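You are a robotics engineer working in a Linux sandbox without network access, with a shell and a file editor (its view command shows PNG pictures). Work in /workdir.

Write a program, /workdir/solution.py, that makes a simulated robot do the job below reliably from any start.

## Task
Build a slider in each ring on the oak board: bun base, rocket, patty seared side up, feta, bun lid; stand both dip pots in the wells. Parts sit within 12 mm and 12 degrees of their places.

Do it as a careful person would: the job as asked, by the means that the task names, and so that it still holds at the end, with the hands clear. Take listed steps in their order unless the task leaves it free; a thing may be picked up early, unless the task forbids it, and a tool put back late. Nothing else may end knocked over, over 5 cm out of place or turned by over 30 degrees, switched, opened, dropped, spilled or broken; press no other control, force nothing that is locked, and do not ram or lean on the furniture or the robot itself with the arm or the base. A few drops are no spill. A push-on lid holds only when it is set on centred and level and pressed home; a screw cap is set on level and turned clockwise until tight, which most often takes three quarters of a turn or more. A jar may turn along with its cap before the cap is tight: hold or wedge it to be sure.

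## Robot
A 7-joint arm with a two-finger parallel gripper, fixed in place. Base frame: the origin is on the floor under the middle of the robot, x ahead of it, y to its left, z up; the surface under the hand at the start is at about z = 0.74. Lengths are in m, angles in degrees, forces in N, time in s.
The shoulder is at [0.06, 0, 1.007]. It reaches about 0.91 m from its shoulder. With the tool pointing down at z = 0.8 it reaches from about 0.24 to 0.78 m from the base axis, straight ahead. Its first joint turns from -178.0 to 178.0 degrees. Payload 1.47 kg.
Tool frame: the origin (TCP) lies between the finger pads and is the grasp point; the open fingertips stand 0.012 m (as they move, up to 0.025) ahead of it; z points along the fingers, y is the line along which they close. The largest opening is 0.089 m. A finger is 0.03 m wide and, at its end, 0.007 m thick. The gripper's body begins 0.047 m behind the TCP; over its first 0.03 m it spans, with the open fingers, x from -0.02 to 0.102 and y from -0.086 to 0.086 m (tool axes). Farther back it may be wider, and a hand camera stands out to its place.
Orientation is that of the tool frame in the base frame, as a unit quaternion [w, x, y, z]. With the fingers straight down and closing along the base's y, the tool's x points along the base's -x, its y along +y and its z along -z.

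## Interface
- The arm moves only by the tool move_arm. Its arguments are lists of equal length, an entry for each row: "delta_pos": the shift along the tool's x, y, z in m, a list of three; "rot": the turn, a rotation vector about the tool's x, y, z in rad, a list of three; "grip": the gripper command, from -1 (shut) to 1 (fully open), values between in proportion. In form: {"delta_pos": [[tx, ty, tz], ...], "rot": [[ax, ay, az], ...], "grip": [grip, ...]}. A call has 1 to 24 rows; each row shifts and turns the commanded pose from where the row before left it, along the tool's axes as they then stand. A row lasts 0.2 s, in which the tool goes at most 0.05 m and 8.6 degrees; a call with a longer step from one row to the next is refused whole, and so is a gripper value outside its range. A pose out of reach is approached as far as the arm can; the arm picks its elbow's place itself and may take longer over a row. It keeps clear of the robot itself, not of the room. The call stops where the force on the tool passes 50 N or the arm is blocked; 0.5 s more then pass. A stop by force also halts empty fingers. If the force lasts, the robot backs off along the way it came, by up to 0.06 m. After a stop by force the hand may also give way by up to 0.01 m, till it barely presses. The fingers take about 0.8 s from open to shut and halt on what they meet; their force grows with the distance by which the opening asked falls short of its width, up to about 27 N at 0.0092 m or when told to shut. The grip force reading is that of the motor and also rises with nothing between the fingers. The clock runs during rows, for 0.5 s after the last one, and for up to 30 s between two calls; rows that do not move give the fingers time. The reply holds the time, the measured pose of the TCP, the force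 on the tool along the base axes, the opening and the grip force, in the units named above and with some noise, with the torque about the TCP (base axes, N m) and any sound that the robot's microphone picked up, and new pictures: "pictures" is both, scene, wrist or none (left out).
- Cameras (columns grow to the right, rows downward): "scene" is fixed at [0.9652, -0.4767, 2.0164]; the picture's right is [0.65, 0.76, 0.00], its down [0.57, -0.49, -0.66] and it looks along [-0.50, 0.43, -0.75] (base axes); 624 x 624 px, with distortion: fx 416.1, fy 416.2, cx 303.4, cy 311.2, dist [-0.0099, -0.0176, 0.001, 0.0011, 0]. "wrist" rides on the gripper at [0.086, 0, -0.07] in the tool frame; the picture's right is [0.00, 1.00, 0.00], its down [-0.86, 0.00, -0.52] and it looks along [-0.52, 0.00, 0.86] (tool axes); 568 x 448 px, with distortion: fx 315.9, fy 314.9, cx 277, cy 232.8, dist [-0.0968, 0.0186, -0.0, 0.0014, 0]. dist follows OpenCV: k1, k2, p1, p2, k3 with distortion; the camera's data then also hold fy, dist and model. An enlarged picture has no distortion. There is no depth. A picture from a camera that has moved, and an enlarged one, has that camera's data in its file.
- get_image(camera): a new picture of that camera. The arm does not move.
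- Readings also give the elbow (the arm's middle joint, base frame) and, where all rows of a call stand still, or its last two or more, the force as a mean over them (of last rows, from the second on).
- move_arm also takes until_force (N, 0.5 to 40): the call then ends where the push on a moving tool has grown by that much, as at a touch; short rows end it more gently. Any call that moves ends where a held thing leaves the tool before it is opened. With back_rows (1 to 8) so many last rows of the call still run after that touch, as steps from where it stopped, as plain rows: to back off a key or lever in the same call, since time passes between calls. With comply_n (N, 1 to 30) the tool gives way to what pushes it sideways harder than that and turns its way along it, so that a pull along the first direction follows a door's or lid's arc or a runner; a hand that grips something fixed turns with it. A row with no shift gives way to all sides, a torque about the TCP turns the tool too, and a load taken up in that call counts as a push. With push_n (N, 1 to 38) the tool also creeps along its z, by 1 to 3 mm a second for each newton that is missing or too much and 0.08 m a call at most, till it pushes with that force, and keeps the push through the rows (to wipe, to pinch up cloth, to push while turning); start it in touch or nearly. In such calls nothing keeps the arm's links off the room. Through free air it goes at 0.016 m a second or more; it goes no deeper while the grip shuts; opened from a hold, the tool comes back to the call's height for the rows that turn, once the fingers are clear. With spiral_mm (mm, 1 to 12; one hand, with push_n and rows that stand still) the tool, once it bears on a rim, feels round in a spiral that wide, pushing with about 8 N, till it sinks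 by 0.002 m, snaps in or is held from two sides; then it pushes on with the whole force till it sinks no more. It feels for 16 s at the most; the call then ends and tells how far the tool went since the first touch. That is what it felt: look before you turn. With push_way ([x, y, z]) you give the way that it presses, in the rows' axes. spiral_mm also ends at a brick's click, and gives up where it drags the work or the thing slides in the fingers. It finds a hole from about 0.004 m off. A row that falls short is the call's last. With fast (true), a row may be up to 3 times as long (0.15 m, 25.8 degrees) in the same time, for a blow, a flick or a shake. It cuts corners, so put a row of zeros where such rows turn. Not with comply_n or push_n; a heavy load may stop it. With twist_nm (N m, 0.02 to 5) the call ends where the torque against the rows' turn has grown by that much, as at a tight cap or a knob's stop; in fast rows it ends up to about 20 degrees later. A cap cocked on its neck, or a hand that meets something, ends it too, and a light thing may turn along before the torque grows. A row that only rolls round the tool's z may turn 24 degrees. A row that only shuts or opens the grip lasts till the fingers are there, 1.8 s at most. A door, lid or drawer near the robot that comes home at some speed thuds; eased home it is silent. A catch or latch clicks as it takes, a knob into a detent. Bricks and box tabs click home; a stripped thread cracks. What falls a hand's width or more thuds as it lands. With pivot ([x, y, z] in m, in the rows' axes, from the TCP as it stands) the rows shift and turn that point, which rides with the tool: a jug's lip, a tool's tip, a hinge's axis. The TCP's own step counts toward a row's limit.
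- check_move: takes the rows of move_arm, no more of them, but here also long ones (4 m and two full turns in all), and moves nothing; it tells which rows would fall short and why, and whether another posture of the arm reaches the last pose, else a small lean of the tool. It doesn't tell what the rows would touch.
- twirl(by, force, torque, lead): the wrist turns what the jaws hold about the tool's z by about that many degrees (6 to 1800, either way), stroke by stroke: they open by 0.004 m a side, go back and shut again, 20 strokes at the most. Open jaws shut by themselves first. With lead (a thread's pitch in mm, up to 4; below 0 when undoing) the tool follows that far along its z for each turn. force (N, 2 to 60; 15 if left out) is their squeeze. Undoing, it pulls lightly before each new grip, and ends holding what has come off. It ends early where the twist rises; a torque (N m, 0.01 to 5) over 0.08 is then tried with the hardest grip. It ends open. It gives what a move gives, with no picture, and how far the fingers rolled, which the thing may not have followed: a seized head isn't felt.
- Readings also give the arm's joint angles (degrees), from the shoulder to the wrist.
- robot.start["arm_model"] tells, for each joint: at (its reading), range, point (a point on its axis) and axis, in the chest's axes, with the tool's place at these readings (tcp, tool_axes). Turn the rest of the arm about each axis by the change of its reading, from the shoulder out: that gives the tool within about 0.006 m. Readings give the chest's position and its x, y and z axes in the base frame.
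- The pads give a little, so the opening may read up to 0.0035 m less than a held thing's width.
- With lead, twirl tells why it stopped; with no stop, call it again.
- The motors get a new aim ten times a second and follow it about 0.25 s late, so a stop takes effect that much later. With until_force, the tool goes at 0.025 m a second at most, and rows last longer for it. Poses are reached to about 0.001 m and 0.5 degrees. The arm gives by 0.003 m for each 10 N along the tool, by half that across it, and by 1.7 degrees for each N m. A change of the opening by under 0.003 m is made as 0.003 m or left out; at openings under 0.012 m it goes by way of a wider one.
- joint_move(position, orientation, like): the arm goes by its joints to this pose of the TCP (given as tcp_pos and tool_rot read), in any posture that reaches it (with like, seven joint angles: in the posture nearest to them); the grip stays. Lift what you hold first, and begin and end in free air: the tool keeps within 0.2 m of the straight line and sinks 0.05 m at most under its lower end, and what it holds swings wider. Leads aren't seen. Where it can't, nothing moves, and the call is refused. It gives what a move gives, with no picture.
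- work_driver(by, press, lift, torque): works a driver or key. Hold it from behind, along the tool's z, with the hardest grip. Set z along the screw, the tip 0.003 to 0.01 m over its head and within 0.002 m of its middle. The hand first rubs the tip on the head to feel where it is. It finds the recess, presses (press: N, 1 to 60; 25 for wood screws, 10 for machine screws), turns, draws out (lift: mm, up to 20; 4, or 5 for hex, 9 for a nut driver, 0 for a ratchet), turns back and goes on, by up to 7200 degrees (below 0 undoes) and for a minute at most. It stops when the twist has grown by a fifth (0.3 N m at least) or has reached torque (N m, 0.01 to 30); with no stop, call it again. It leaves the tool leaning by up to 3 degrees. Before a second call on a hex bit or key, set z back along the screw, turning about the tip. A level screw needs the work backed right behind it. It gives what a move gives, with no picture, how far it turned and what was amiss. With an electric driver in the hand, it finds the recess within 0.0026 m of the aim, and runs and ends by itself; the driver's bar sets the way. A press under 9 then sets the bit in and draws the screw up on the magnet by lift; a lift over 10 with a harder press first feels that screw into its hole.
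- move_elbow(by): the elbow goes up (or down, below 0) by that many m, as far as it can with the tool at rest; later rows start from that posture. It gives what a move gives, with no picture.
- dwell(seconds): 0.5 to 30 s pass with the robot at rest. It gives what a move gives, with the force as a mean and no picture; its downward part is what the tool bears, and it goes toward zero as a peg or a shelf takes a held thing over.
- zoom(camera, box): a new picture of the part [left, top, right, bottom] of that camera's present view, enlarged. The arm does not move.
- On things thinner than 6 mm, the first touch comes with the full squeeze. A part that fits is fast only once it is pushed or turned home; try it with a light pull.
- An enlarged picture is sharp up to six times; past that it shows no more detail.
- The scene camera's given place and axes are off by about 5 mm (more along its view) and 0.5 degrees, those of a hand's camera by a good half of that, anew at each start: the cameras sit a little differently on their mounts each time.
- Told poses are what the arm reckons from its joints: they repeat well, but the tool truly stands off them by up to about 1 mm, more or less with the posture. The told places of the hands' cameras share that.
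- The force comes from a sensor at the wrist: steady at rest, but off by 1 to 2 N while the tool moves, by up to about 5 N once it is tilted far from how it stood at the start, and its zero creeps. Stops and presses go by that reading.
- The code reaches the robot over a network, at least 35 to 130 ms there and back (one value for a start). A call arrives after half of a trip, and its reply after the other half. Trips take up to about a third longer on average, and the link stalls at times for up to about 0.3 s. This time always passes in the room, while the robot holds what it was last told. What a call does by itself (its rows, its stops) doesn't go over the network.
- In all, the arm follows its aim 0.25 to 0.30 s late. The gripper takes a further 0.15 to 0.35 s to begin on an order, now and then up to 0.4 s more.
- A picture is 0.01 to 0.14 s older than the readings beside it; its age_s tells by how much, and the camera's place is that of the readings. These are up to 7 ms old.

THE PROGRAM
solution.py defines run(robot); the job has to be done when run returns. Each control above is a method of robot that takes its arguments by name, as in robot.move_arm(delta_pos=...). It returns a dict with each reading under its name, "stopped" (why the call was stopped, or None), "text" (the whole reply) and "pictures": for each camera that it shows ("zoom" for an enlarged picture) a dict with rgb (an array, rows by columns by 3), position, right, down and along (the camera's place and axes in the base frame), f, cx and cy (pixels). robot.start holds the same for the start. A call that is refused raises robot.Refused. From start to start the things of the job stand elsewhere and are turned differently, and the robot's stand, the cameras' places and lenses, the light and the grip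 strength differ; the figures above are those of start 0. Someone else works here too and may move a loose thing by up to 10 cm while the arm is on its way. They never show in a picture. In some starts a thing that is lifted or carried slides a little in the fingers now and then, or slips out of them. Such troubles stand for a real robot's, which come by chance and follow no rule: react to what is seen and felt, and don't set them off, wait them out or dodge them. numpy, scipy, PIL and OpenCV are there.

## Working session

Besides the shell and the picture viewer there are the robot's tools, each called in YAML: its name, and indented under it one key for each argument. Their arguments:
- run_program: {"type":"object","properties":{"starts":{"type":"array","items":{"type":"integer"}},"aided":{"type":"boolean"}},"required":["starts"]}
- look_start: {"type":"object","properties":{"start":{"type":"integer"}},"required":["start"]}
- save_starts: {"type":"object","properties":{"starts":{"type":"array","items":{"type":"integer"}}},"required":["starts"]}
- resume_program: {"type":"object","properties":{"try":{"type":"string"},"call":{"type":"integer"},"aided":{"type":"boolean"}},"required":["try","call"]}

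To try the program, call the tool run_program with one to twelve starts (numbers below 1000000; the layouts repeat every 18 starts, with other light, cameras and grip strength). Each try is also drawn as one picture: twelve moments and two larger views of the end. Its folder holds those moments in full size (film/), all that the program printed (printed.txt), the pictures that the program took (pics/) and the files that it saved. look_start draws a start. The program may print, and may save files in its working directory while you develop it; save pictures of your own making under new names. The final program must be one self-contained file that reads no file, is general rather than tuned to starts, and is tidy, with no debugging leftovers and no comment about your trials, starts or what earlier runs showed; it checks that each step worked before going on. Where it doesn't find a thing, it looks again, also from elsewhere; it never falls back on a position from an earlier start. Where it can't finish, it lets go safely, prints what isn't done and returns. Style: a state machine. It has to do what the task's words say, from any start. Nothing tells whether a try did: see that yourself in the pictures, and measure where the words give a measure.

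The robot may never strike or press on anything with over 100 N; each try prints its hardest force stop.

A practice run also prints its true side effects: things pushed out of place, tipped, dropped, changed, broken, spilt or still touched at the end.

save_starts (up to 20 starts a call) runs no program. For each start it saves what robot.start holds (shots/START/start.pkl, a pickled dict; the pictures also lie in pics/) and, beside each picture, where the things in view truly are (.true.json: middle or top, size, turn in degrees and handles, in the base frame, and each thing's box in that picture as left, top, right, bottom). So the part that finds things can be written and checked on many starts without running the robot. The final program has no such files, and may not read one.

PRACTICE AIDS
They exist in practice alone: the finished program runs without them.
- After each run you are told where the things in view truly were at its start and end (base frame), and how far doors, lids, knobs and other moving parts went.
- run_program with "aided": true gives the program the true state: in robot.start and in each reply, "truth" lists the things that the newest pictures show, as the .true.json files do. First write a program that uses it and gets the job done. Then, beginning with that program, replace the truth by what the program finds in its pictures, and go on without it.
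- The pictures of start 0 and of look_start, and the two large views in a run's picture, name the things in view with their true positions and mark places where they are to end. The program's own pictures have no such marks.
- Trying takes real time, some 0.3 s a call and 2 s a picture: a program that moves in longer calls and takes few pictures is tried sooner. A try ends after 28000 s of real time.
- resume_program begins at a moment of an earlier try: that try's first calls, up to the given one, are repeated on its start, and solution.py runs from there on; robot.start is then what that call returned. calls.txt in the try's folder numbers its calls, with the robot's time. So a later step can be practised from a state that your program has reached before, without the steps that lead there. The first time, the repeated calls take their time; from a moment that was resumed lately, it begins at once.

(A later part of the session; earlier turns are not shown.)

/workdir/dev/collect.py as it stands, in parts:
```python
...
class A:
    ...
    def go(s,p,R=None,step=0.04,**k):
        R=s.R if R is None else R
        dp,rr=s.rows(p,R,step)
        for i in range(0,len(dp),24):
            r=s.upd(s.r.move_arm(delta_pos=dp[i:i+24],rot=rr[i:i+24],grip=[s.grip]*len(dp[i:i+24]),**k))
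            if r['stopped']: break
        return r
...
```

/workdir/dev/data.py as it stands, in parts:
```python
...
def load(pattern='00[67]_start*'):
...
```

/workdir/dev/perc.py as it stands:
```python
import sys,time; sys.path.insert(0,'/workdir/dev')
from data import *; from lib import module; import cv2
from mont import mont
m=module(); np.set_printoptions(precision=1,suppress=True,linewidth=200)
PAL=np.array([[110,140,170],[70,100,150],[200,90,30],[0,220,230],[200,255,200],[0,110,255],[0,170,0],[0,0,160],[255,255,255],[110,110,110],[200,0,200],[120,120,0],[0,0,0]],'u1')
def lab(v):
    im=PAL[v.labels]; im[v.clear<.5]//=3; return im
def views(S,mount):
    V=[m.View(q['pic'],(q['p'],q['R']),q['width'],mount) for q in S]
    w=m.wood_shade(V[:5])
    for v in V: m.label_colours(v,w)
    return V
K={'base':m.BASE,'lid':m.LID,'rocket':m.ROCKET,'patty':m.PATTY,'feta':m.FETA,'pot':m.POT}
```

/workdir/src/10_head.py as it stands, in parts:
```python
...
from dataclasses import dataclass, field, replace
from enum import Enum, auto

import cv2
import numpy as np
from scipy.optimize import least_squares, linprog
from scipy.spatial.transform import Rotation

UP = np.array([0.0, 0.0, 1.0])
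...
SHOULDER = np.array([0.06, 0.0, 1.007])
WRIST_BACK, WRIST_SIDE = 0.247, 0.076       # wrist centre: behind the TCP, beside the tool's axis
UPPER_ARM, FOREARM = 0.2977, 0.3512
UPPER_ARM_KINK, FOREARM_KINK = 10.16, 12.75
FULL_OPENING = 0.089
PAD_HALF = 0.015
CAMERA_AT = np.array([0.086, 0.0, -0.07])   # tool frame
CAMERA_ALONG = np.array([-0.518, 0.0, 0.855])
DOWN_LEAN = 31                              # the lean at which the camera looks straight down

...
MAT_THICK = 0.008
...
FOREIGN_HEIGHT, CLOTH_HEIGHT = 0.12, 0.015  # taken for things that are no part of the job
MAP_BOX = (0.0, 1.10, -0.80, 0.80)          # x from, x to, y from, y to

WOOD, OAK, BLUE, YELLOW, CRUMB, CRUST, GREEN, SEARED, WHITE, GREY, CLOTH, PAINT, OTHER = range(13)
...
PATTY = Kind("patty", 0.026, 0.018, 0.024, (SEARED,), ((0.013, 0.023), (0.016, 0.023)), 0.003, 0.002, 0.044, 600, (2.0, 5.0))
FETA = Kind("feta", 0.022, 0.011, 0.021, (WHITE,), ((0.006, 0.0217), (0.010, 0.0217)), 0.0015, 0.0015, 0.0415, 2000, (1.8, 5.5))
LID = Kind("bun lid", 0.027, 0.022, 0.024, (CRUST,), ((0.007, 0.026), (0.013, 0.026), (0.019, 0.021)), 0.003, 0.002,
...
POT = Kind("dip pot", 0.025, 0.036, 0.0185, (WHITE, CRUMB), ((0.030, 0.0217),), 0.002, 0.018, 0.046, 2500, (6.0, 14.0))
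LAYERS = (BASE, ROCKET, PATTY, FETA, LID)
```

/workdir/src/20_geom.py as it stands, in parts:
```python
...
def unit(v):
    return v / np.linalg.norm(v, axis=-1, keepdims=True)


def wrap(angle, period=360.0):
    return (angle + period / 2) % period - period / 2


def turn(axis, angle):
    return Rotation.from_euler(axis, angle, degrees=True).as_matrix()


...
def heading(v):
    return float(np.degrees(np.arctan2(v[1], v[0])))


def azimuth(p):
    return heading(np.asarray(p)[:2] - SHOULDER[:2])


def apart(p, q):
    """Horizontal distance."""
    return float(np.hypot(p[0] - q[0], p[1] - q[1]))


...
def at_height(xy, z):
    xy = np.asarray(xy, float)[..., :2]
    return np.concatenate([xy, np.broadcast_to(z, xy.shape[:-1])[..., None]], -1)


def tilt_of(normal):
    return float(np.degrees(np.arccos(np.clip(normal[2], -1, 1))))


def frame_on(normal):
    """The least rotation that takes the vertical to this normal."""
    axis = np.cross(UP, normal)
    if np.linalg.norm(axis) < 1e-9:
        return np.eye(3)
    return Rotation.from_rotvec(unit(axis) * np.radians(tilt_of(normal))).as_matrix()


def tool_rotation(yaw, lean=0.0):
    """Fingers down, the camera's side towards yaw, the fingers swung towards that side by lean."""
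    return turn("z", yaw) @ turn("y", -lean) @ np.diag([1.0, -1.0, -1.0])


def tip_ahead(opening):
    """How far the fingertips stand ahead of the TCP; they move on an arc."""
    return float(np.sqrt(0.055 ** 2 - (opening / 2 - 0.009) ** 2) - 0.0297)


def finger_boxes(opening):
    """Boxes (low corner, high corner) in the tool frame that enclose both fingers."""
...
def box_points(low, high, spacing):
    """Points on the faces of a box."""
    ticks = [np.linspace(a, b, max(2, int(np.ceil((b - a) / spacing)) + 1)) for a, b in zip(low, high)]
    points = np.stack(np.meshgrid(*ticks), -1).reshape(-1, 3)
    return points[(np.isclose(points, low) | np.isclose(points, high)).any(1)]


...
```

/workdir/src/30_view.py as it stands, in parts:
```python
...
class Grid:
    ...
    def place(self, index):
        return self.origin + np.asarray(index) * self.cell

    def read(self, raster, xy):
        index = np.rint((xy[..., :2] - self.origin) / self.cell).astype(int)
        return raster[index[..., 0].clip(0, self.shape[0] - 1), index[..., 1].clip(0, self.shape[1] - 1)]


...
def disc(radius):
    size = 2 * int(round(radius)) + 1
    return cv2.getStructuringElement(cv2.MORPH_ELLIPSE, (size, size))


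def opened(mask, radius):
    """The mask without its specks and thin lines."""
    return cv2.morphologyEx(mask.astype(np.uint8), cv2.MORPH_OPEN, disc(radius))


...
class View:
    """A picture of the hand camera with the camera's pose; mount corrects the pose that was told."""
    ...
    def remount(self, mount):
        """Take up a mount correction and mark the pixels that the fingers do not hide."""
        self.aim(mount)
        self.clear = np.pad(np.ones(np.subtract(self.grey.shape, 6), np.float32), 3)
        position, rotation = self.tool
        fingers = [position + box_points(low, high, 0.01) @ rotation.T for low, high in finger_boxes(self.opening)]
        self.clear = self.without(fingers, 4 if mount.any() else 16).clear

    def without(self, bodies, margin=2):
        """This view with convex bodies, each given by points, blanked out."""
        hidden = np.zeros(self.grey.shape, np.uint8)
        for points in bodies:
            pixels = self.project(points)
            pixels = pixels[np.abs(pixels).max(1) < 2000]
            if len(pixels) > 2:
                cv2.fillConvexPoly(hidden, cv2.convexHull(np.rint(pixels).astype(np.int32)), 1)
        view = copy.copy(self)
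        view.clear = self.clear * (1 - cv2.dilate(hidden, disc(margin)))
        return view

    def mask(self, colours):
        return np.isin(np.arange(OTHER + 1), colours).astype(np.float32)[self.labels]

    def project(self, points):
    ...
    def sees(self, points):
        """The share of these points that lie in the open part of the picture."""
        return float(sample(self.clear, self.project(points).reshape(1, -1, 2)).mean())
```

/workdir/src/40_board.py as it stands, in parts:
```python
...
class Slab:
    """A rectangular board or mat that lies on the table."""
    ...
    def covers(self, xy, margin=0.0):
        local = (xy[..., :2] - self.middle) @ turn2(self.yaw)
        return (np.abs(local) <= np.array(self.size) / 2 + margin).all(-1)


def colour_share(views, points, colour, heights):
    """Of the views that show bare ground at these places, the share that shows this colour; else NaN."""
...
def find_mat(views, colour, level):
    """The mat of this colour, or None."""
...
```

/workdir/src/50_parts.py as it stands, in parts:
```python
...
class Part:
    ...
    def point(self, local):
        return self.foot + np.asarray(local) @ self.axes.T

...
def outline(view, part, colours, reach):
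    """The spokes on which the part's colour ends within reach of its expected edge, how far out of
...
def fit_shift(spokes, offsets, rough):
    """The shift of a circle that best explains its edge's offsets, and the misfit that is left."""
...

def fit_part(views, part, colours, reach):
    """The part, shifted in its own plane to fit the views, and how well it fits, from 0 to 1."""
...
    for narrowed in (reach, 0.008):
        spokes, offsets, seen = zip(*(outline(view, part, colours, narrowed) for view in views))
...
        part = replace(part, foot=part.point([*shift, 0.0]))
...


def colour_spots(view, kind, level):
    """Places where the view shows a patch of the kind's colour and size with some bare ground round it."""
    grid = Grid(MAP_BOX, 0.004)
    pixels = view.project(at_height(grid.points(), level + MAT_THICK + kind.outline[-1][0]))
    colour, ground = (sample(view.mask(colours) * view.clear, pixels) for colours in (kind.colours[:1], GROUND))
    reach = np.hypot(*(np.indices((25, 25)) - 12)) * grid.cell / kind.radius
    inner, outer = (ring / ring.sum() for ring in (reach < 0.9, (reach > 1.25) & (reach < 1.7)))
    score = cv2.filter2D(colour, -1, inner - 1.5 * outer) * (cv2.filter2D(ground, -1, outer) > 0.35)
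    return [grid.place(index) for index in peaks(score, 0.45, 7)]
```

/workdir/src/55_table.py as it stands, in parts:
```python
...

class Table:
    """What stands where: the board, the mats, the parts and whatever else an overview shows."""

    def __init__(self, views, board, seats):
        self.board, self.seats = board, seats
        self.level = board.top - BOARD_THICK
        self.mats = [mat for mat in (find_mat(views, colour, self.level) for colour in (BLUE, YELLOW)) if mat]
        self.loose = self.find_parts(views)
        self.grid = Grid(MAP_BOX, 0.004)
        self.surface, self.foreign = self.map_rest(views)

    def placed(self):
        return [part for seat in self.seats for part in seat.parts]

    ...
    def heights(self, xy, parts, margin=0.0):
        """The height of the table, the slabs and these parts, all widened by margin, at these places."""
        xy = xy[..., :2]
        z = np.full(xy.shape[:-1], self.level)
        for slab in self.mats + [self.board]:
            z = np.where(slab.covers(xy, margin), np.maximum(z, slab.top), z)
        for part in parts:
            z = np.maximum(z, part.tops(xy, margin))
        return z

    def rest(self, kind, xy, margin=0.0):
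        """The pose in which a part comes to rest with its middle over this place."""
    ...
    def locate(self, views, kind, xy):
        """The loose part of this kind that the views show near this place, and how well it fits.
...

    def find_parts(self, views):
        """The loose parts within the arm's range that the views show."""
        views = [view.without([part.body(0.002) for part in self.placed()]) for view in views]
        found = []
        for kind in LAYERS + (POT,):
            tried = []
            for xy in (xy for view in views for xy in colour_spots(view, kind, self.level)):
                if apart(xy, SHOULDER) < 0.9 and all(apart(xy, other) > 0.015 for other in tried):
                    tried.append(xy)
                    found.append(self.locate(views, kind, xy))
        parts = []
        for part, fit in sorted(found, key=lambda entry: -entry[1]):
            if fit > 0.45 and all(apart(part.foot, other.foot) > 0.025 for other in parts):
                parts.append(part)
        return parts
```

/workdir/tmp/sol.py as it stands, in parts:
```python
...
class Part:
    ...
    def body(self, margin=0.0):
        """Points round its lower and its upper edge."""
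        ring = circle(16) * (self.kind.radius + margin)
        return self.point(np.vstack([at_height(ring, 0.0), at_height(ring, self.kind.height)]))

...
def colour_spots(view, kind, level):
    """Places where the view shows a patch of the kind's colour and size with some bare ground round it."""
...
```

View /workdir/tmp/m1.png

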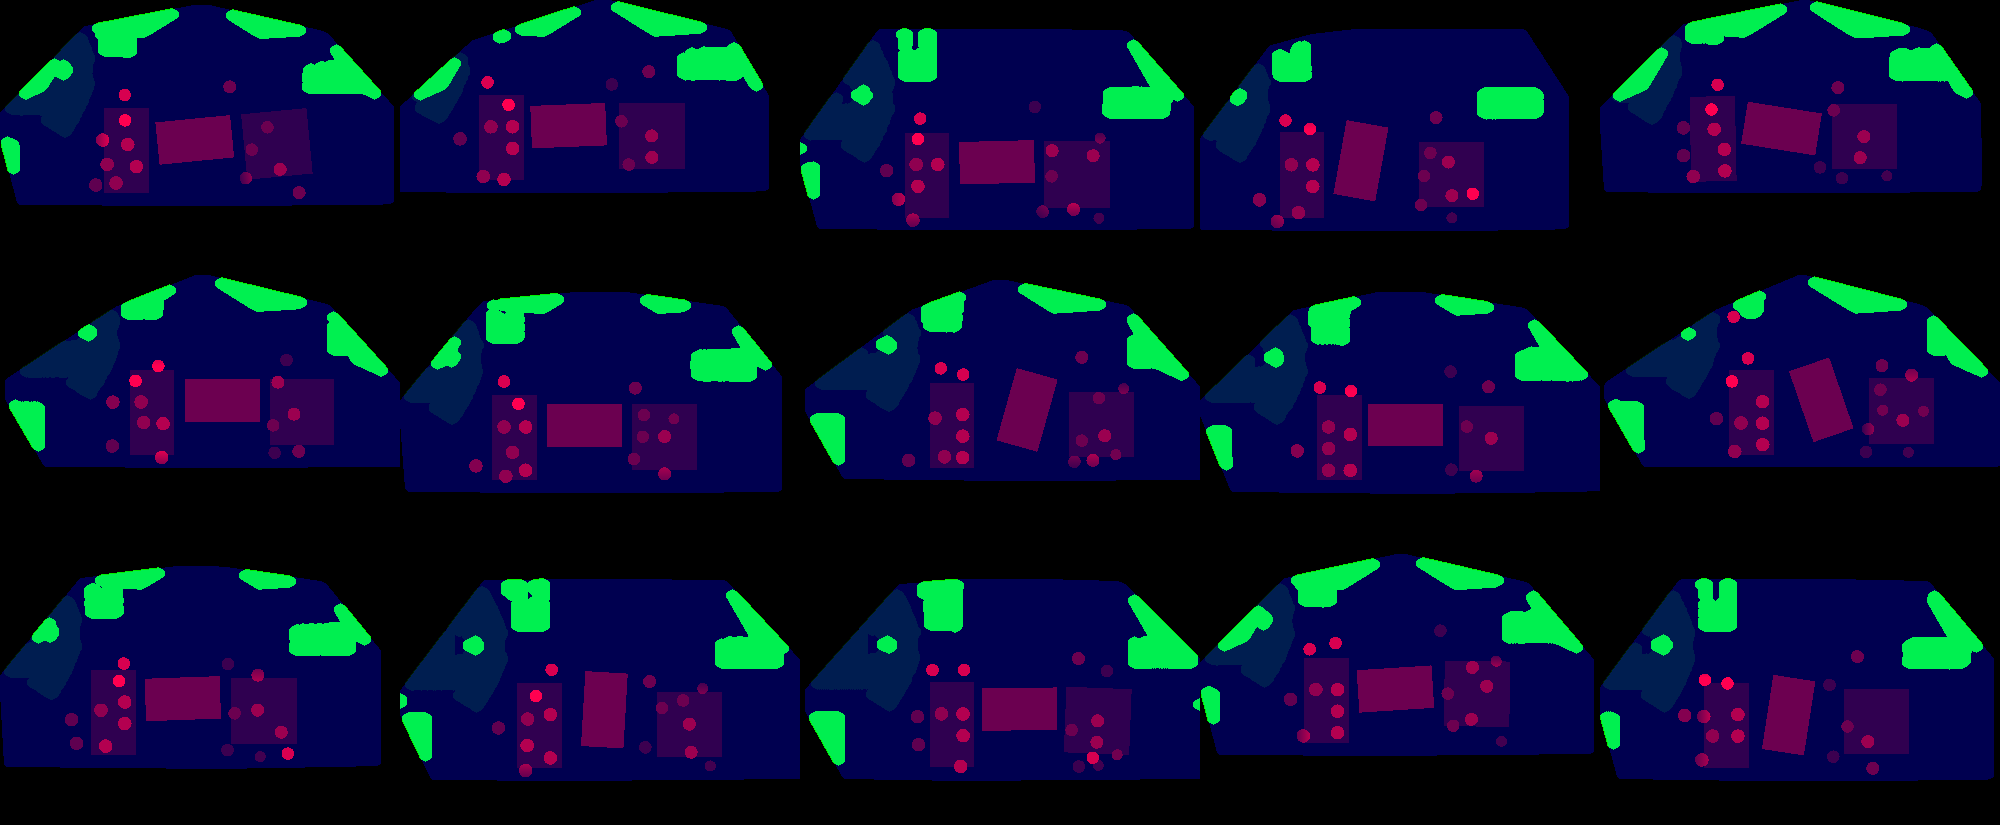

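```bash
cd /workdir && python3 - <<'E'
p='/workdir/src/10_head.py'; s=open(p).read()
s=s.replace("0.021, (WHITE, CRUMB), ((","0.021, (WHITE,), ((")
open(p,'w').write(s)
p='/workdir/src/50_parts.py'; s=open(p).read()
a=s.index('def fit_part'); b=s.index('def colour_spots')
s=s[:a]+'''def fit_part(views, part, colours, reach):
    """The part, shifted in its own plane to fit the views, and how well it fits, from 0 to 1."""
    pixel = np.mean([view.place[2] - part.foot[2] for view in views]) / views[0].matrix[0, 0]
    rough = np.hypot(part.kind.rough, pixel)
    for narrowed in (reach, 0.008):
        spokes, offsets, seen = zip(*(outline(view, part, colours, narrowed) for view in views))
        shift, misfit = fit_shift(np.vstack(spokes), np.concatenate(offsets), rough)
        part = replace(part, foot=part.point([*shift, 0.0]))
    return part, float(np.exp(-0.5 * (misfit / rough) ** 2).sum() / max(sum(seen), len(SPOKES) / 2))


'''+s[b:]
open(p,'w').write(s)
E
cat src/50_parts.py | head -30; python3 tmp/h.py
```

```text
# ---------------------------------------------------------------------------------------- the parts

@dataclass(eq=False)
class Part:
    kind: Kind
    foot: np.ndarray        # the middle of its underside
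    axes: np.ndarray = field(default_factory=lambda: np.eye(3))

    def point(self, local):
        return self.foot + np.asarray(local) @ self.axes.T

    def tilt(self):
        return tilt_of(self.axes[:, 2])

    def body(self, margin=0.0):
        """Points round its lower and its upper edge."""
        ring = circle(16) * (self.kind.radius + margin)
        return self.point(np.vstack([at_height(ring, 0.0), at_height(ring, self.kind.height)]))

    def tops(self, xy, margin):
        """The height of its upper face over these places, and zero beside it."""
        middle, normal = self.point(self.kind.height * UP), self.axes[:, 2]
        over = np.linalg.norm(xy - (middle + self.foot)[:2] / 2, axis=-1) < self.kind.radius + margin
        return np.where(over, middle[2] - (xy - middle[:2]) @ normal[:2] / normal[2], 0.0)


def outline(view, part, colours, reach):
    """The spokes on which the part's colour ends within reach of its expected edge, how far out of
16 board [-4. -3.] 0.0 -> [-1.6 -0.1] -0.4 z -0.0 t 1.2 3.5 17
17 board [2. 1.] 0.0 -> [1.4 0.7] 0.3 z -0.0 t 1.2 3.6 17
3 board [3. 2.] 1.0 -> [-0.2  0.1] 0.4 z -0.0 t 1.1 3.7 17
19 board [ 0. -2.] 0.0 -> [-1.1  0.3] -0.1 z 0.0 t 1.1 3.4 17
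    dip pot dip pot [-5.6 -1.   5.9] tilt 13 true 0
20 board [0. 5.] 1.0 -> [-0.3  1. ] -0.0 z -0.0 t 1.1 3.9 17
    rocket tuft rocket [-1.4  3.4 -0. ] tilt 0 true 0
22 board [-1.  2.] 0.0 -> [-0.3 -0.2] 0.0 z 0.0 t 1.2 3.7 18
   EXTRA dip pot [674.5 255.7 748. ]
   EXTRA dip pot [729.8 164.7 746.7]
   EXTRA dip pot [925.3 264.6 740. ]
23 board [ 3. -4.] 0.0 -> [-0.5 -0.8] -0.0 z -0.0 t 1.2 4.1 17
    rocket tuft rocket [-0.4 -4.5 -0. ] tilt 0 true 0
25 board [1. 3.] 0.0 -> [-0.7  0.7] 0.3 z -0.0 t 1.2 3.5 17
26 board [2. 3.] 0.0 -> [-0.2  0. ] 0.1 z 0.0 t 1.2 4.1 17
27 board [-1. -0.] -1.0 -> [1.6 0.8] 0.0 z -0.0 t 1.3 4.0 18
   EXTRA dip pot [930.6 263.2 740. ]
29 board [ 1. -1.] 0.0 -> [0.3 1.8] 0.0 z -0.0 t 1.2 3.8 17
    bun base bun base [-0.7  3.8 -0. ] tilt 0 true 0
    bun base bun base [-1.7  3.6 -0. ] tilt 0 true 0
    rocket tuft rocket [-0.3  4.5 -0. ] tilt 0 true 0
    bun lid bun lid [-2.4  3.2 -0. ] tilt 0 true 0
    dip pot dip pot [-0.2  3.4 -0. ] tilt 0 true 0
30 board [ 0. -0.] -1.0 -> [-1.2  0.5] -0.3 z 0.0 t 1.2 4.1 17
31 board [ 4. -1.] -1.0 -> [ 1.4 -1.1] -0.3 z -0.0 t 1.3 3.7 18
    rocket tuft rocket [-0.3 -3.8 -0. ] tilt 0 true 0
    rocket tuft rocket [-1.3 -3.4 -0. ] tilt 0 true 0
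   EXTRA dip pot [ 266.7 -373.   740. ]
32 board [2. 5.] 0.0 -> [-0.1  1.4] -0.3 z 0.0 t 1.2 3.8 17
    feta slice feta [-0.5  2.1 -0.2] tilt 16 true 21
33 board [ 2. -0.] 1.0 -> [-0.7 -0.5] 0.2 z 0.0 t 1.1 4.2 17
    dip pot dip pot [-0.3 -1.4  3.7] tilt 18 true 19
```

```bash
cd /workdir && python3 - <<'E'
p='/workdir/src/30_view.py'; s=open(p).read()
a=s.index('    def without'); b=s.index('    def mask')
s=s[:a]+'''    def shadow(self, points, margin):
        """The pixels that a convex body covers."""
        covered = np.zeros(self.grey.shape, np.uint8)
        pixels = self.project(points)
        pixels = pixels[np.abs(pixels).max(1) < 2000]
        if len(pixels) > 2:
            cv2.fillConvexPoly(covered, cv2.convexHull(np.rint(pixels).astype(np.int32)), 1)
        return cv2.dilate(covered, disc(margin)) > 0

    def behind(self, bodies, margin=2):
        """This view with all that these bodies hide marked as unseen."""
        view = copy.copy(self)
        for points in bodies:
            view.clear = view.clear * ~self.shadow(points, margin)
        return view

    def apart_from(self, parts):
        """This view with the colours that these parts account for wiped out."""
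        view = copy.copy(self)
        for part in parts:
            own = self.shadow(part.body(0.005), 1) & np.isin(self.labels, part.kind.colours)
            view.labels = np.where(own, OTHER, view.labels).astype(np.uint8)
        return view

'''+s[b:]
s=s.replace("self.without(fingers,","self.behind(fingers,")
open(p,'w').write(s)

p='/workdir/src/55_table.py'; s=open(p).read()
a=s.index('    def find_parts')
s=s[:a]+'''    def find_parts(self, views, unseen=(), expected=()):
        """The loose parts within the arm's range that the views show; an expected pose is preferred."""
        views = [view.apart_from(self.placed() + list(unseen)) for view in views]
        found = []
        for old in expected:
            part, fit = fit_part(views, old, old.kind.colours, 0.012)
            if apart(part.foot, old.foot) < 0.005:
                found.append((part, fit + 0.1))
        for kind in LAYERS + (POT,):
            tried = []
            for xy in (xy for view in views for xy in colour_spots(view, kind, self.level)):
                if apart(xy, SHOULDER) < MAX_RANGE and all(apart(xy, other) > 0.015 for other in tried):
                    tried.append(xy)
                    found.append(self.locate(views, kind, xy))
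        parts = []
        for part, fit in sorted(found, key=lambda entry: -entry[1]):
            if fit > GOOD_FIT and fit_part(views, part, part.kind.colours, 0.008)[1] > GOOD_FIT:
                parts.append(part)
                views = [view.apart_from([part]) for view in views]
        return parts

    def refresh(self, view):
        """Bring the loose parts up to date from a close view. False if the map no longer holds."""
        in_view = view.behind([part.body() for part in self.placed()])
        unseen = [part for part in self.loose if in_view.sees(part.body(0.004)) < 0.9]
        expected = [part for part in self.loose if part not in unseen]
        found = [part for part in self.find_parts([view], unseen, expected)
                 if all(apart(part.foot, other.foot) > 0.03 for other in unseen)]
        kept = [part for part in found if any(apart(part.foot, old.foot) < 0.012 for old in expected)]
        self.loose = unseen + found
        points = self.grid.points()
        for colour, mat in self.mats.items():
            share = colour_share([view], points, colour, (mat.top,))
            wrong = (share < 0.5) & mat.covers(points, -0.006) | (share > 0.5) & ~mat.covers(points, 0.012)
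            if opened(wrong, 2).sum() * self.grid.cell ** 2 > 0.0008:
                return False
        return len(kept) == len(expected) == len(found)

    def free_spot(self, part):
        """A level, open place near the part to set it down for a while."""
        points = self.grid.points()
        others = [other for other in self.loose if other is not part]
        z = np.maximum(self.heights(points, others), self.foreign).astype(np.float32)
        usable = self.surface & ~self.board.covers(points, 0.02) & (z < self.level + 1.5 * MAT_THICK)
        level = cv2.dilate(z, disc(9)) == cv2.erode(z, disc(9))
        room = cv2.distanceTransform(usable.astype(np.uint8), cv2.DIST_L2, 3) * self.grid.cell
        reach = np.linalg.norm(points - SHOULDER[:2], axis=-1)
        cost = (np.linalg.norm(points - part.foot[:2], axis=-1) + 3 * np.maximum(np.abs(reach - 0.52) - 0.14, 0)
                + 5 * np.maximum(0.06 - room, 0) + 10 * ~(level & usable))
        return self.rest(part.kind, points.reshape(-1, 2)[cost.argmin()])
'''
s=s.replace("self.mats = [mat for mat in (find_mat(views, colour, self.level) for colour in (BLUE, YELLOW)) if mat]",
 "self.mats = {colour: mat for colour in (BLUE, YELLOW) if (mat := find_mat(views, colour, self.level))}")
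s=s.replace("for slab in self.mats + [self.board]:","for slab in (*self.mats.values(), self.board):")
s=s.replace('''class Table:''','''@dataclass(eq=False)
class Seat:
    """A ring or a well, what belongs there from the bottom up, and what is there."""
    name: str
    local: np.ndarray
    wanted: tuple
    depth: float = 0.0
    parts: list = field(default_factory=list)

    def missing(self):
        return self.wanted[len(self.parts):]

    def pose(self, board, layer):
        z = board.top - self.depth + sum(kind.height for kind in self.wanted[:layer])
        return Part(self.wanted[layer], at_height(board.place(self.local), z))


class Table:''')
open(p,'w').write(s)

p='/workdir/src/10_head.py'; s=open(p).read()
s=s.replace("from enum import Enum, auto\n","from enum import Enum, auto\nfrom functools import lru_cache\n").replace("import Rotation","import Rotation, Slerp")
s=s.replace("PAD_HALF = 0.015\n","""PAD_HALF = 0.015
HAND_BOXES = (((-0.02, -0.086, -0.077), (0.102, 0.086, -0.047)), ((-0.05, -0.075, -0.17), (0.115, 0.075, -0.077)))
MAX_RANGE = 0.885                           # from the first joint's axis
""")
s=s.replace("MAP_BOX =","""
# The way of working.
GOOD_FIT = 0.45                             # of a part's outline, from 0 to 1
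HOVER = 0.07                                # the hand looks at a part from this far above its grip
LOOK_OPENING = 0.014                        # nearly shut fingers hide the least
MAP_BOX =""")
open(p,'w').write(s)
E
cat > src/60_plan.py <<'E'


# ---------------------------------------------------------------------------------------- planning
# A pose of the tool is a pair: the TCP's position and the tool's axes.

def raised(pose, by):
    return pose[0] + by * UP, pose[1]


def posture(pose):
    """The joint angles that reach a pose with the elbow up, and the span from shoulder to wrist."""
    position, rotation = pose
    along = rotation[:, 2]
    flange = position - WRIST_BACK * along - SHOULDER
    forearm = unit(at_height(flange, 0.0))
    for _ in range(4):
        side = unit(forearm - along * (forearm @ along))
        wrist = flange - WRIST_SIDE * side
        span, out, swing = np.linalg.norm(wrist), np.hypot(*wrist[:2]), np.arctan2(wrist[1], wrist[0])
        corner = np.arccos(np.clip((UPPER_ARM ** 2 + span ** 2 - FOREARM ** 2) / (2 * UPPER_ARM * span), -1, 1))
        upper = np.arctan2(out, wrist[2]) - corner
        pitch = np.arctan2(out - UPPER_ARM * np.sin(upper), UPPER_ARM * np.cos(upper) - wrist[2]) - FOREARM_KINK
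        forearm = np.array([np.sin(pitch) * np.cos(swing), np.sin(pitch) * np.sin(swing), -np.cos(pitch)])
    across, hinge = np.array([-np.sin(swing), np.cos(swing), 0.0]), np.cross(forearm, along)
    shoulder = upper - UPPER_ARM_KINK
    return np.degrees([swing, shoulder, 0.0, np.pi - pitch - shoulder,
                       np.arctan2(np.cross(across, hinge) @ forearm, across @ hinge), np.arccos(forearm @ along),
                       np.arctan2(-side @ rotation[:, 1], side @ rotation[:, 0])]), span


def strain(pose):
    """A cost that grows as the arm nears its full stretch, its joints' limits or a straight wrist."""
    (swing, _, _, elbow, roll, bend, spin), span = posture(pose)
    if span > 0.645 or elbow > 180 or bend < 12 or max(abs(roll), abs(spin)) > 160 or abs(swing) > 120:
        return np.inf
    near = np.maximum([(span - 0.615) / 0.015, (32 - bend) / 8, (elbow - 165) / 8], 0)
    return float(near @ near + (spin / 90) ** 2 + (roll / 70) ** 2)


def look_pose(point, distance, yaw, lean):
    """A pose that centres the point in the picture, as near to this yaw and lean as is easy."""
    options = []
    for other_yaw in yaw + np.array([0, -20, 20, -40, 40]):
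        for other_lean in range(0, 42, 5):
            rotation = tool_rotation(azimuth(point) + other_yaw, other_lean)
            pose = point - rotation @ (CAMERA_AT + distance * CAMERA_ALONG), rotation
            options.append((strain(pose) + abs(other_yaw - yaw) / 10 + abs(other_lean - lean) / 5, pose))
    return min(options, key=lambda option: option[0])[1]


@lru_cache
def hand_points(*openings):
    """Points on the hand in the tool frame, with the fingers at each of these openings."""
    fingers = [box_points(low, high, 0.008) for opening in openings for low, high in finger_boxes(opening)]
    return np.vstack(fingers + [box_points(low, high, 0.02) for low, high in HAND_BOXES])


def make_hold(kind, lean):
    """A part in the tool frame, gripped with the fingers leaning against it by this angle."""
    axes = tool_rotation(0, lean).T
    behind = np.clip(0.25 * kind.height / np.tan(np.radians(max(lean, 1))), 0.005, PAD_HALF * np.cos(np.radians(lean)))
    lowest_corner = np.array([-PAD_HALF, 0.0, tip_ahead(kind.first_ask)])
    return Part(kind, lowest_corner - axes @ [-behind, 0.0, kind.tip_gap], axes)


def holding_pose(hold, part, yaw):
    """The pose of the tool at which a held part is where this one is."""
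    rotation = part.axes @ turn("z", yaw) @ hold.axes.T
    return part.foot - rotation @ hold.foot, rotation


def hand_poses(table, hold, part, others, opening, most_lift):
    """Costs and poses of the hand round a part, for each yaw at which there is room for it."""
    others = [other for other in others if apart(other.foot, part.foot) < 0.2]
    points = hand_points(part.kind.first_ask, (part.kind.first_ask + opening) / 2, opening)
    for yaw in azimuth(part.foot) + np.arange(-150, 151, 10):
        pose = holding_pose(hold, part, yaw)
        cost = max(strain(pose), strain(raised(pose, HOVER)))
        if np.isfinite(cost):
            at = pose[0] + points @ pose[1].T
            lift, graze = (max(0.0, (table.heights(at, others, margin) + 0.001 - at[:, 2]).max())
                           for margin in (0.003, 0.010))
            foreign = (table.grid.read(table.foreign, at) > at[:, 2]).mean()
            if lift <= most_lift:
                cost += 1500 * lift + 200 * min(graze, 0.012) + 60 * foreign + 4 * (foreign > 0)
                yield cost, raised(pose, lift)


def plan_release(table, hold, goal, others, near):
    """The cost and the pose of the best way to set a held part down at its goal, or None."""
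    options = [(cost + 0.5 * angle_between(pose[1], near) / 90, pose) for cost, pose in
               hand_poses(table, hold, goal, others, release_opening(goal.kind), 0.002)]
    return min(options, key=lambda option: option[0], default=None)


def release_opening(kind):
    return 2 * kind.radius + 0.010


def plan_grip(table, part, goal, near=None):
    """The cost, pose and opening of the best grip that also allows to set the part down, or None."""
    kind, options = part.kind, []
    others = [other for other in table.loose + table.placed() if other is not part]
    slope = max((table.rest(kind, part.foot[:2], margin).axes[:, 2] for margin in (-0.005, 0.0, 0.005)), key=tilt_of)
    for lean in (0, 10, 20, 27, 34, 41, 48):
        if options and lean / 8 > min(option[0] for option in options):
            break
        hold = make_hold(kind, lean)
        release = plan_release(table, hold, goal, others, tool_rotation(azimuth(goal.foot), lean))
        for room, penalty in ((0.012, 0.0), (0.006, 1.5)) if release else ():
            opening = 2 * (kind.radius + room)
            for cost, pose in hand_poses(table, hold, part, others, opening, 0.35 * kind.height):
                cost += penalty + lean / 8 + release[0] / 2 + 15 * abs(pose[1][:2, 1] @ slope[:2])
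                options.append((cost + (angle_between(pose[1], near) / 15 if near is not None else 0), pose, opening))
    return min(options, key=lambda option: option[0], default=None)


def sweep(start, end, bend, count=33):
    """Poses on a curve through a control point; the wrist turns the way round that it can go."""
    s = np.linspace(0, 1, count)[:, None]
    positions = (1 - s) ** 2 * start[0] + 2 * s * (1 - s) * bend + s ** 2 * end[0]
    ends = []
    for position, rotation in (start, end):
        yaw = heading((frame_on(-rotation[:, 2]).T @ rotation)[:, 0])
        ends.append([wrap(yaw - azimuth(position)), *Rotation.from_matrix(tool_rotation(yaw).T @ rotation).as_rotvec()])
    return [(position, tool_rotation(azimuth(position) + yaw) @ Rotation.from_rotvec(tip).as_matrix())
            for position, (yaw, *tip) in zip(positions, (1 - s) * ends[0] + s * ends[1])]


def plan_route(table, start, end, others, opening, hold=None):
    """Poses from start to end that clear everything. A held part flies low, and round things if it can."""
    points, gap, options = hand_points(opening), 0.02, []
    if hold:
        points, gap = np.vstack([points, hold.body(), hold.foot]), 0.010
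    floor = table.level + (0.045 if hold and hold.kind is not POT else 0.0)
    way = end[0] - start[0]
    aside = np.cross(way, UP) / max(apart(start[0], end[0]), 0.2)
    for share, offset in [(0.5, 0.0)] + [(s, o) for s in ((0.5, 1.0) if hold else (0.5,)) for o in (-0.25, -0.12, 0.12, 0.25)]:
        poses = sweep(start, end, start[0] + share * way + offset * aside)
        positions, rotations = (np.array(column) for column in zip(*poses))
        at = positions[:, None] + points @ rotations.transpose(0, 2, 1)
        tops = np.maximum(table.heights(at, others, 0.010), table.grid.read(table.foreign, at))
        z = positions[:, 2] + (np.maximum(tops + gap, floor) - at[..., 2]).max(1)
        z = z if hold else np.maximum(z, positions[:, 2])
        z[[0, -1]] = np.maximum(z[[0, -1]], positions[[0, -1], 2])
        steps = np.linalg.norm(np.diff(positions[:, :2], axis=0, prepend=positions[:1, :2]), axis=1)
        along = np.cumsum(steps + 0.0005)
        z = (z - 0.8 * np.maximum(np.abs(along[:, None] - along) - 0.015, 0)).max(1)
        poses = list(zip(at_height(positions, z), rotations))
        cost = steps.sum() + 5 * steps @ (z - positions[:, 2]) + 0.03 * min(max(map(strain, poses[2:-1:2])), 300)
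        if hold:
            over = table.heights(at[:, -1], others, hold.kind.radius) > table.heights(at[:, -1], [], hold.kind.radius)
            cost += steps @ (4 * over + 20 * ~table.grid.read(table.surface, at[:, -1]))
        options.append((cost, poses + [end]))
    return min(options, key=lambda option: option[0])[1]
E
cat > src/70_arm.py <<'E'


# ---------------------------------------------------------------------------------------- the arm

class Arm:
    """The robot's controls in terms of poses in the base frame. A move tells whether it got through."""

    def __init__(self, robot):
        self.robot, self.ask = robot, FULL_OPENING
        self.note(robot.start)

    def note(self, reply):
        w, x, y, z = reply["tool_rot"]
        self.pose = np.array(reply["tcp_pos"], float), Rotation.from_quat([x, y, z, w]).as_matrix()
        self.opening, self.squeeze, self.joints = reply["width"], reply["gripper_force"], reply["joint angles"]
        return not reply["stopped"]

    def rows(self, poses, **guard):
        """Go through the poses, a row for each."""
        poses = list(poses)
        while poses:
            (position, rotation), shifts, turns = self.pose, [], []
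            while poses and len(shifts) < 24:
                shift = (poses[0][0] - position) @ rotation
                spin = Rotation.from_matrix(rotation.T @ poses[0][1]).as_rotvec()
                share = 1 / max(1.0, np.linalg.norm(shift) / 0.048, np.linalg.norm(spin) / 0.14)
                position = position + rotation @ (share * shift)
                rotation = rotation @ Rotation.from_rotvec(share * spin).as_matrix()
                shifts.append((share * shift).tolist())
                turns.append((share * spin).tolist())
                if share == 1:
                    poses.pop(0)
            grip = [float(np.clip(2 * self.ask / FULL_OPENING - 1, -1, 1))] * len(shifts)
            if not self.note(self.robot.move_arm(delta_pos=shifts, rot=turns, grip=grip, **guard)):
                return False
        return True

    def glide(self, poses, step=0.045, **guard):
        """Follow a path of poses, easing in and out, with rows of at most this length."""
        poses = [self.pose] + list(poses)
        lengths = [max(np.linalg.norm(b[0] - a[0]) / step, angle_between(a[1], b[1]) / 7.5, 1e-6)
                   for a, b in zip(poses, poses[1:])]
        knots = np.concatenate([[0], np.cumsum(lengths)]) / sum(lengths)
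        s = np.linspace(0, 1, int(1.5 * sum(lengths)) + 3)[1:]
        marks = np.clip(3 * s ** 2 - 2 * s ** 3, 0, knots[-1])
        positions = np.stack([np.interp(marks, knots, column) for column in np.array([p for p, _ in poses]).T], 1)
        rotations = Slerp(knots, Rotation.from_matrix([r for _, r in poses]))(marks).as_matrix()
        return self.rows(list(zip(positions, rotations)) + [poses[-1]], **guard)

    def feel(self, pose, step, force):
        """Go straight to the pose in even rows and stop at a touch."""
        count = max(1, int(np.ceil(np.linalg.norm(pose[0] - self.pose[0]) / step)))
        line = np.linspace(self.pose[0], pose[0], count + 1)[1:]
        return self.rows([(position, pose[1]) for position in line], until_force=force)

    def rise_to(self, z):
        return self.pose[0][2] >= z or self.glide([raised(self.pose, z - self.pose[0][2])])

    def jump(self, pose):
        """Go by the joints, high above the table, into the usual posture."""
        x, y, z, w = Rotation.from_matrix(pose[1]).as_quat().tolist()
        try:
            return self.note(self.robot.joint_move(position=pose[0].tolist(), orientation=[w, x, y, z],
                                                   like=posture(pose)[0].tolist()))
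        except self.robot.Refused:
            return self.glide(sweep(self.pose, pose, (self.pose[0] + pose[0]) / 2))

    def open_to(self, opening):
        self.ask = opening
        return self.rows([self.pose])

    def grip_force(self):
        """The grip force, steadied over a few readings."""
        readings = [self.squeeze]
        for _ in range(2):
            self.note(self.robot.dwell(seconds=0.5))
            readings.append(self.squeeze)
        return float(np.median(readings))

    def close_on(self, kind):
        """Close until the force is right for this kind. The fingers only take steps of over 3 mm."""
        least, most = kind.squeeze
        ask = kind.first_ask
        for _ in range(4):
            self.open_to(ask)
            force = self.grip_force()
            if least <= force <= most:
                return True
            ask -= np.clip(((least + most) / 2 - force) / kind.stiffness, -0.004, 0.004)
            if ask < kind.first_ask - 0.008:
                break
            if self.ask - ask < 0.0033:
                self.open_to(max(ask, self.ask) + 0.004)
        return False

    def holds(self):
        """Whether something still keeps the fingers apart."""
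        return self.squeeze > 1.5 or self.grip_force() > 0.7

    def picture(self, mount):
        return View(self.robot.get_image(camera="wrist")["pictures"]["wrist"], self.pose, self.opening, mount)
E
python3 - <<'E'
p='/workdir/src/20_geom.py'; s=open(p).read()
s=s.replace('''def tool_rotation(''','''def angle_between(first, second):
    """The angle of the turn from one set of axes to another."""
    return float(np.degrees(np.arccos(np.clip((np.trace(first.T @ second) - 1) / 2, -1, 1))))


def tool_rotation(''')
open(p,'w').write(s)
p='/workdir/src/10_head.py'; s=open(p).read()
s=s.replace("UPPER_ARM_KINK, FOREARM_KINK = 10.16, 12.75","UPPER_ARM_KINK, FOREARM_KINK = np.radians([10.16, 12.75])")
open(p,'w').write(s)
E
cat > tmp/p.py <<'E'
import sys; sys.path.insert(0,'/workdir/dev')
from perc import *
st=pickle.load(open('/workdir/shots/0/start.pkl','rb'))
class R: start=st
print(m.posture(m.Arm(R).pose), st['joint angles'])
D=load(); cal=pickle.load(open('/workdir/tmp/cal.pkl','rb'))
for s,(S,T) in D.items():
    V=views(S[:9],cal[s][0]); seats=[m.Seat('r',r,m.LAYERS) for r in m.RINGS]+[m.Seat('w',w,(m.POT,),m.WELL_DEPTH) for w in m.WELLS]
    tb=m.Table(V,m.Slab(*cal[s][1:]),seats); t0=time.time(); o=[]; n=len(tb.loose)
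    for k in m.LAYERS+(m.POT,):
        for seat in [x for x in seats if k in x.wanted]:
            goal=seat.pose(tb.board,len(seat.parts))
            c=[(m.plan_grip(tb,p,goal),p) for p in tb.loose if p.kind is k]
            g,p=min([x for x in c if x[0]],key=lambda x:x[0][0],default=(None,None))
            if not g: o.append('NONE '+k.name); continue
            pos,rot=g[1]; hold=m.Part(k,(p.foot-pos)@rot,rot.T@p.axes)
            hold.axes=hold.axes@m.turn('z',m.heading(p.axes.T@rot[:,0]))
            tb.loose.remove(p); others=tb.loose+tb.placed()
            rel=m.plan_release(tb,hold,goal,others,rot)
            route=m.plan_route(tb,m.raised(g[1],.02),m.raised(rel[1],.02),others,k.first_ask,hold)
            sm=max(m.strain(q) for q in route); zmax=max((q[0]+q[1]@hold.foot)[2] for q in route)-max(goal.foot[2]+.02,.785)
            if g[0]>6 or sm>6 or zmax>.02: o.append('%s r%.2f cost %.1f lean %.0f op %.0f rel %.1f route %.1f dz %.0f'%(k.name,m.apart(p.foot,m.SHOULDER),g[0],m.tilt_of(-hold.axes[:,2]),g[2]*1e3,rel[0],sm,zmax*1e3))
            seat.parts.append(goal)
    print(s,n,'t %.0f'%(time.time()-t0),o)
E
python3 tmp/p.py
```

```text
(array([  36.5,   -9.1,    0. ,  114.6,   -0.1,   74.4, -143.6]), np.float64(0.4537101065629264)) [37.1, -9.1, -0.6, 114.6, -0.1, 74.4, -143.5]
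16 17 t 14 []
17 17 t 12 ['dip pot r0.84 cost 7.3 lean 34 op 74 rel 3.1 route 7.0 dz -17']
3 17 t 13 ['rocket r0.26 cost 9.1 lean 10 op 74 rel 1.6 route 3.7 dz 0']
19 17 t 11 []
20 17 t 12 []
22 17 t 14 ['bun lid r0.35 cost 6.3 lean 20 op 78 rel 1.4 route 3.0 dz 0']
23 17 t 12 []
25 17 t 14 ['feta r0.77 cost 6.4 lean 34 op 68 rel 2.1 route 3.0 dz 0', 'dip pot r0.66 cost 0.4 lean 0 op 74 rel 0.8 route 0.6 dz 60', 'dip pot r0.70 cost 1.8 lean 10 op 74 rel 0.9 route 0.7 dz 24']
26 17 t 11 ['dip pot r0.60 cost 0.2 lean 0 op 74 rel 0.1 route 0.0 dz 27']
27 17 t 13 ['patty r0.78 cost 6.7 lean 34 op 76 rel 2.8 route 2.3 dz 0']
29 17 t 11 []
30 17 t 12 ['dip pot r0.59 cost 0.5 lean 0 op 74 rel 1.0 route 0.6 dz 60', 'dip pot r0.52 cost 0.4 lean 0 op 74 rel 0.8 route 0.6 dz 24']
31 17 t 13 ['dip pot r0.58 cost 0.1 lean 0 op 74 rel 0.2 route 0.0 dz 24']
32 17 t 13 ['feta r0.71 cost 7.5 lean 41 op 68 rel 3.0 route 2.5 dz 0', 'dip pot r0.71 cost 2.3 lean 10 op 74 rel 2.2 route 1.0 dz 60']
33 17 t 14 []
```

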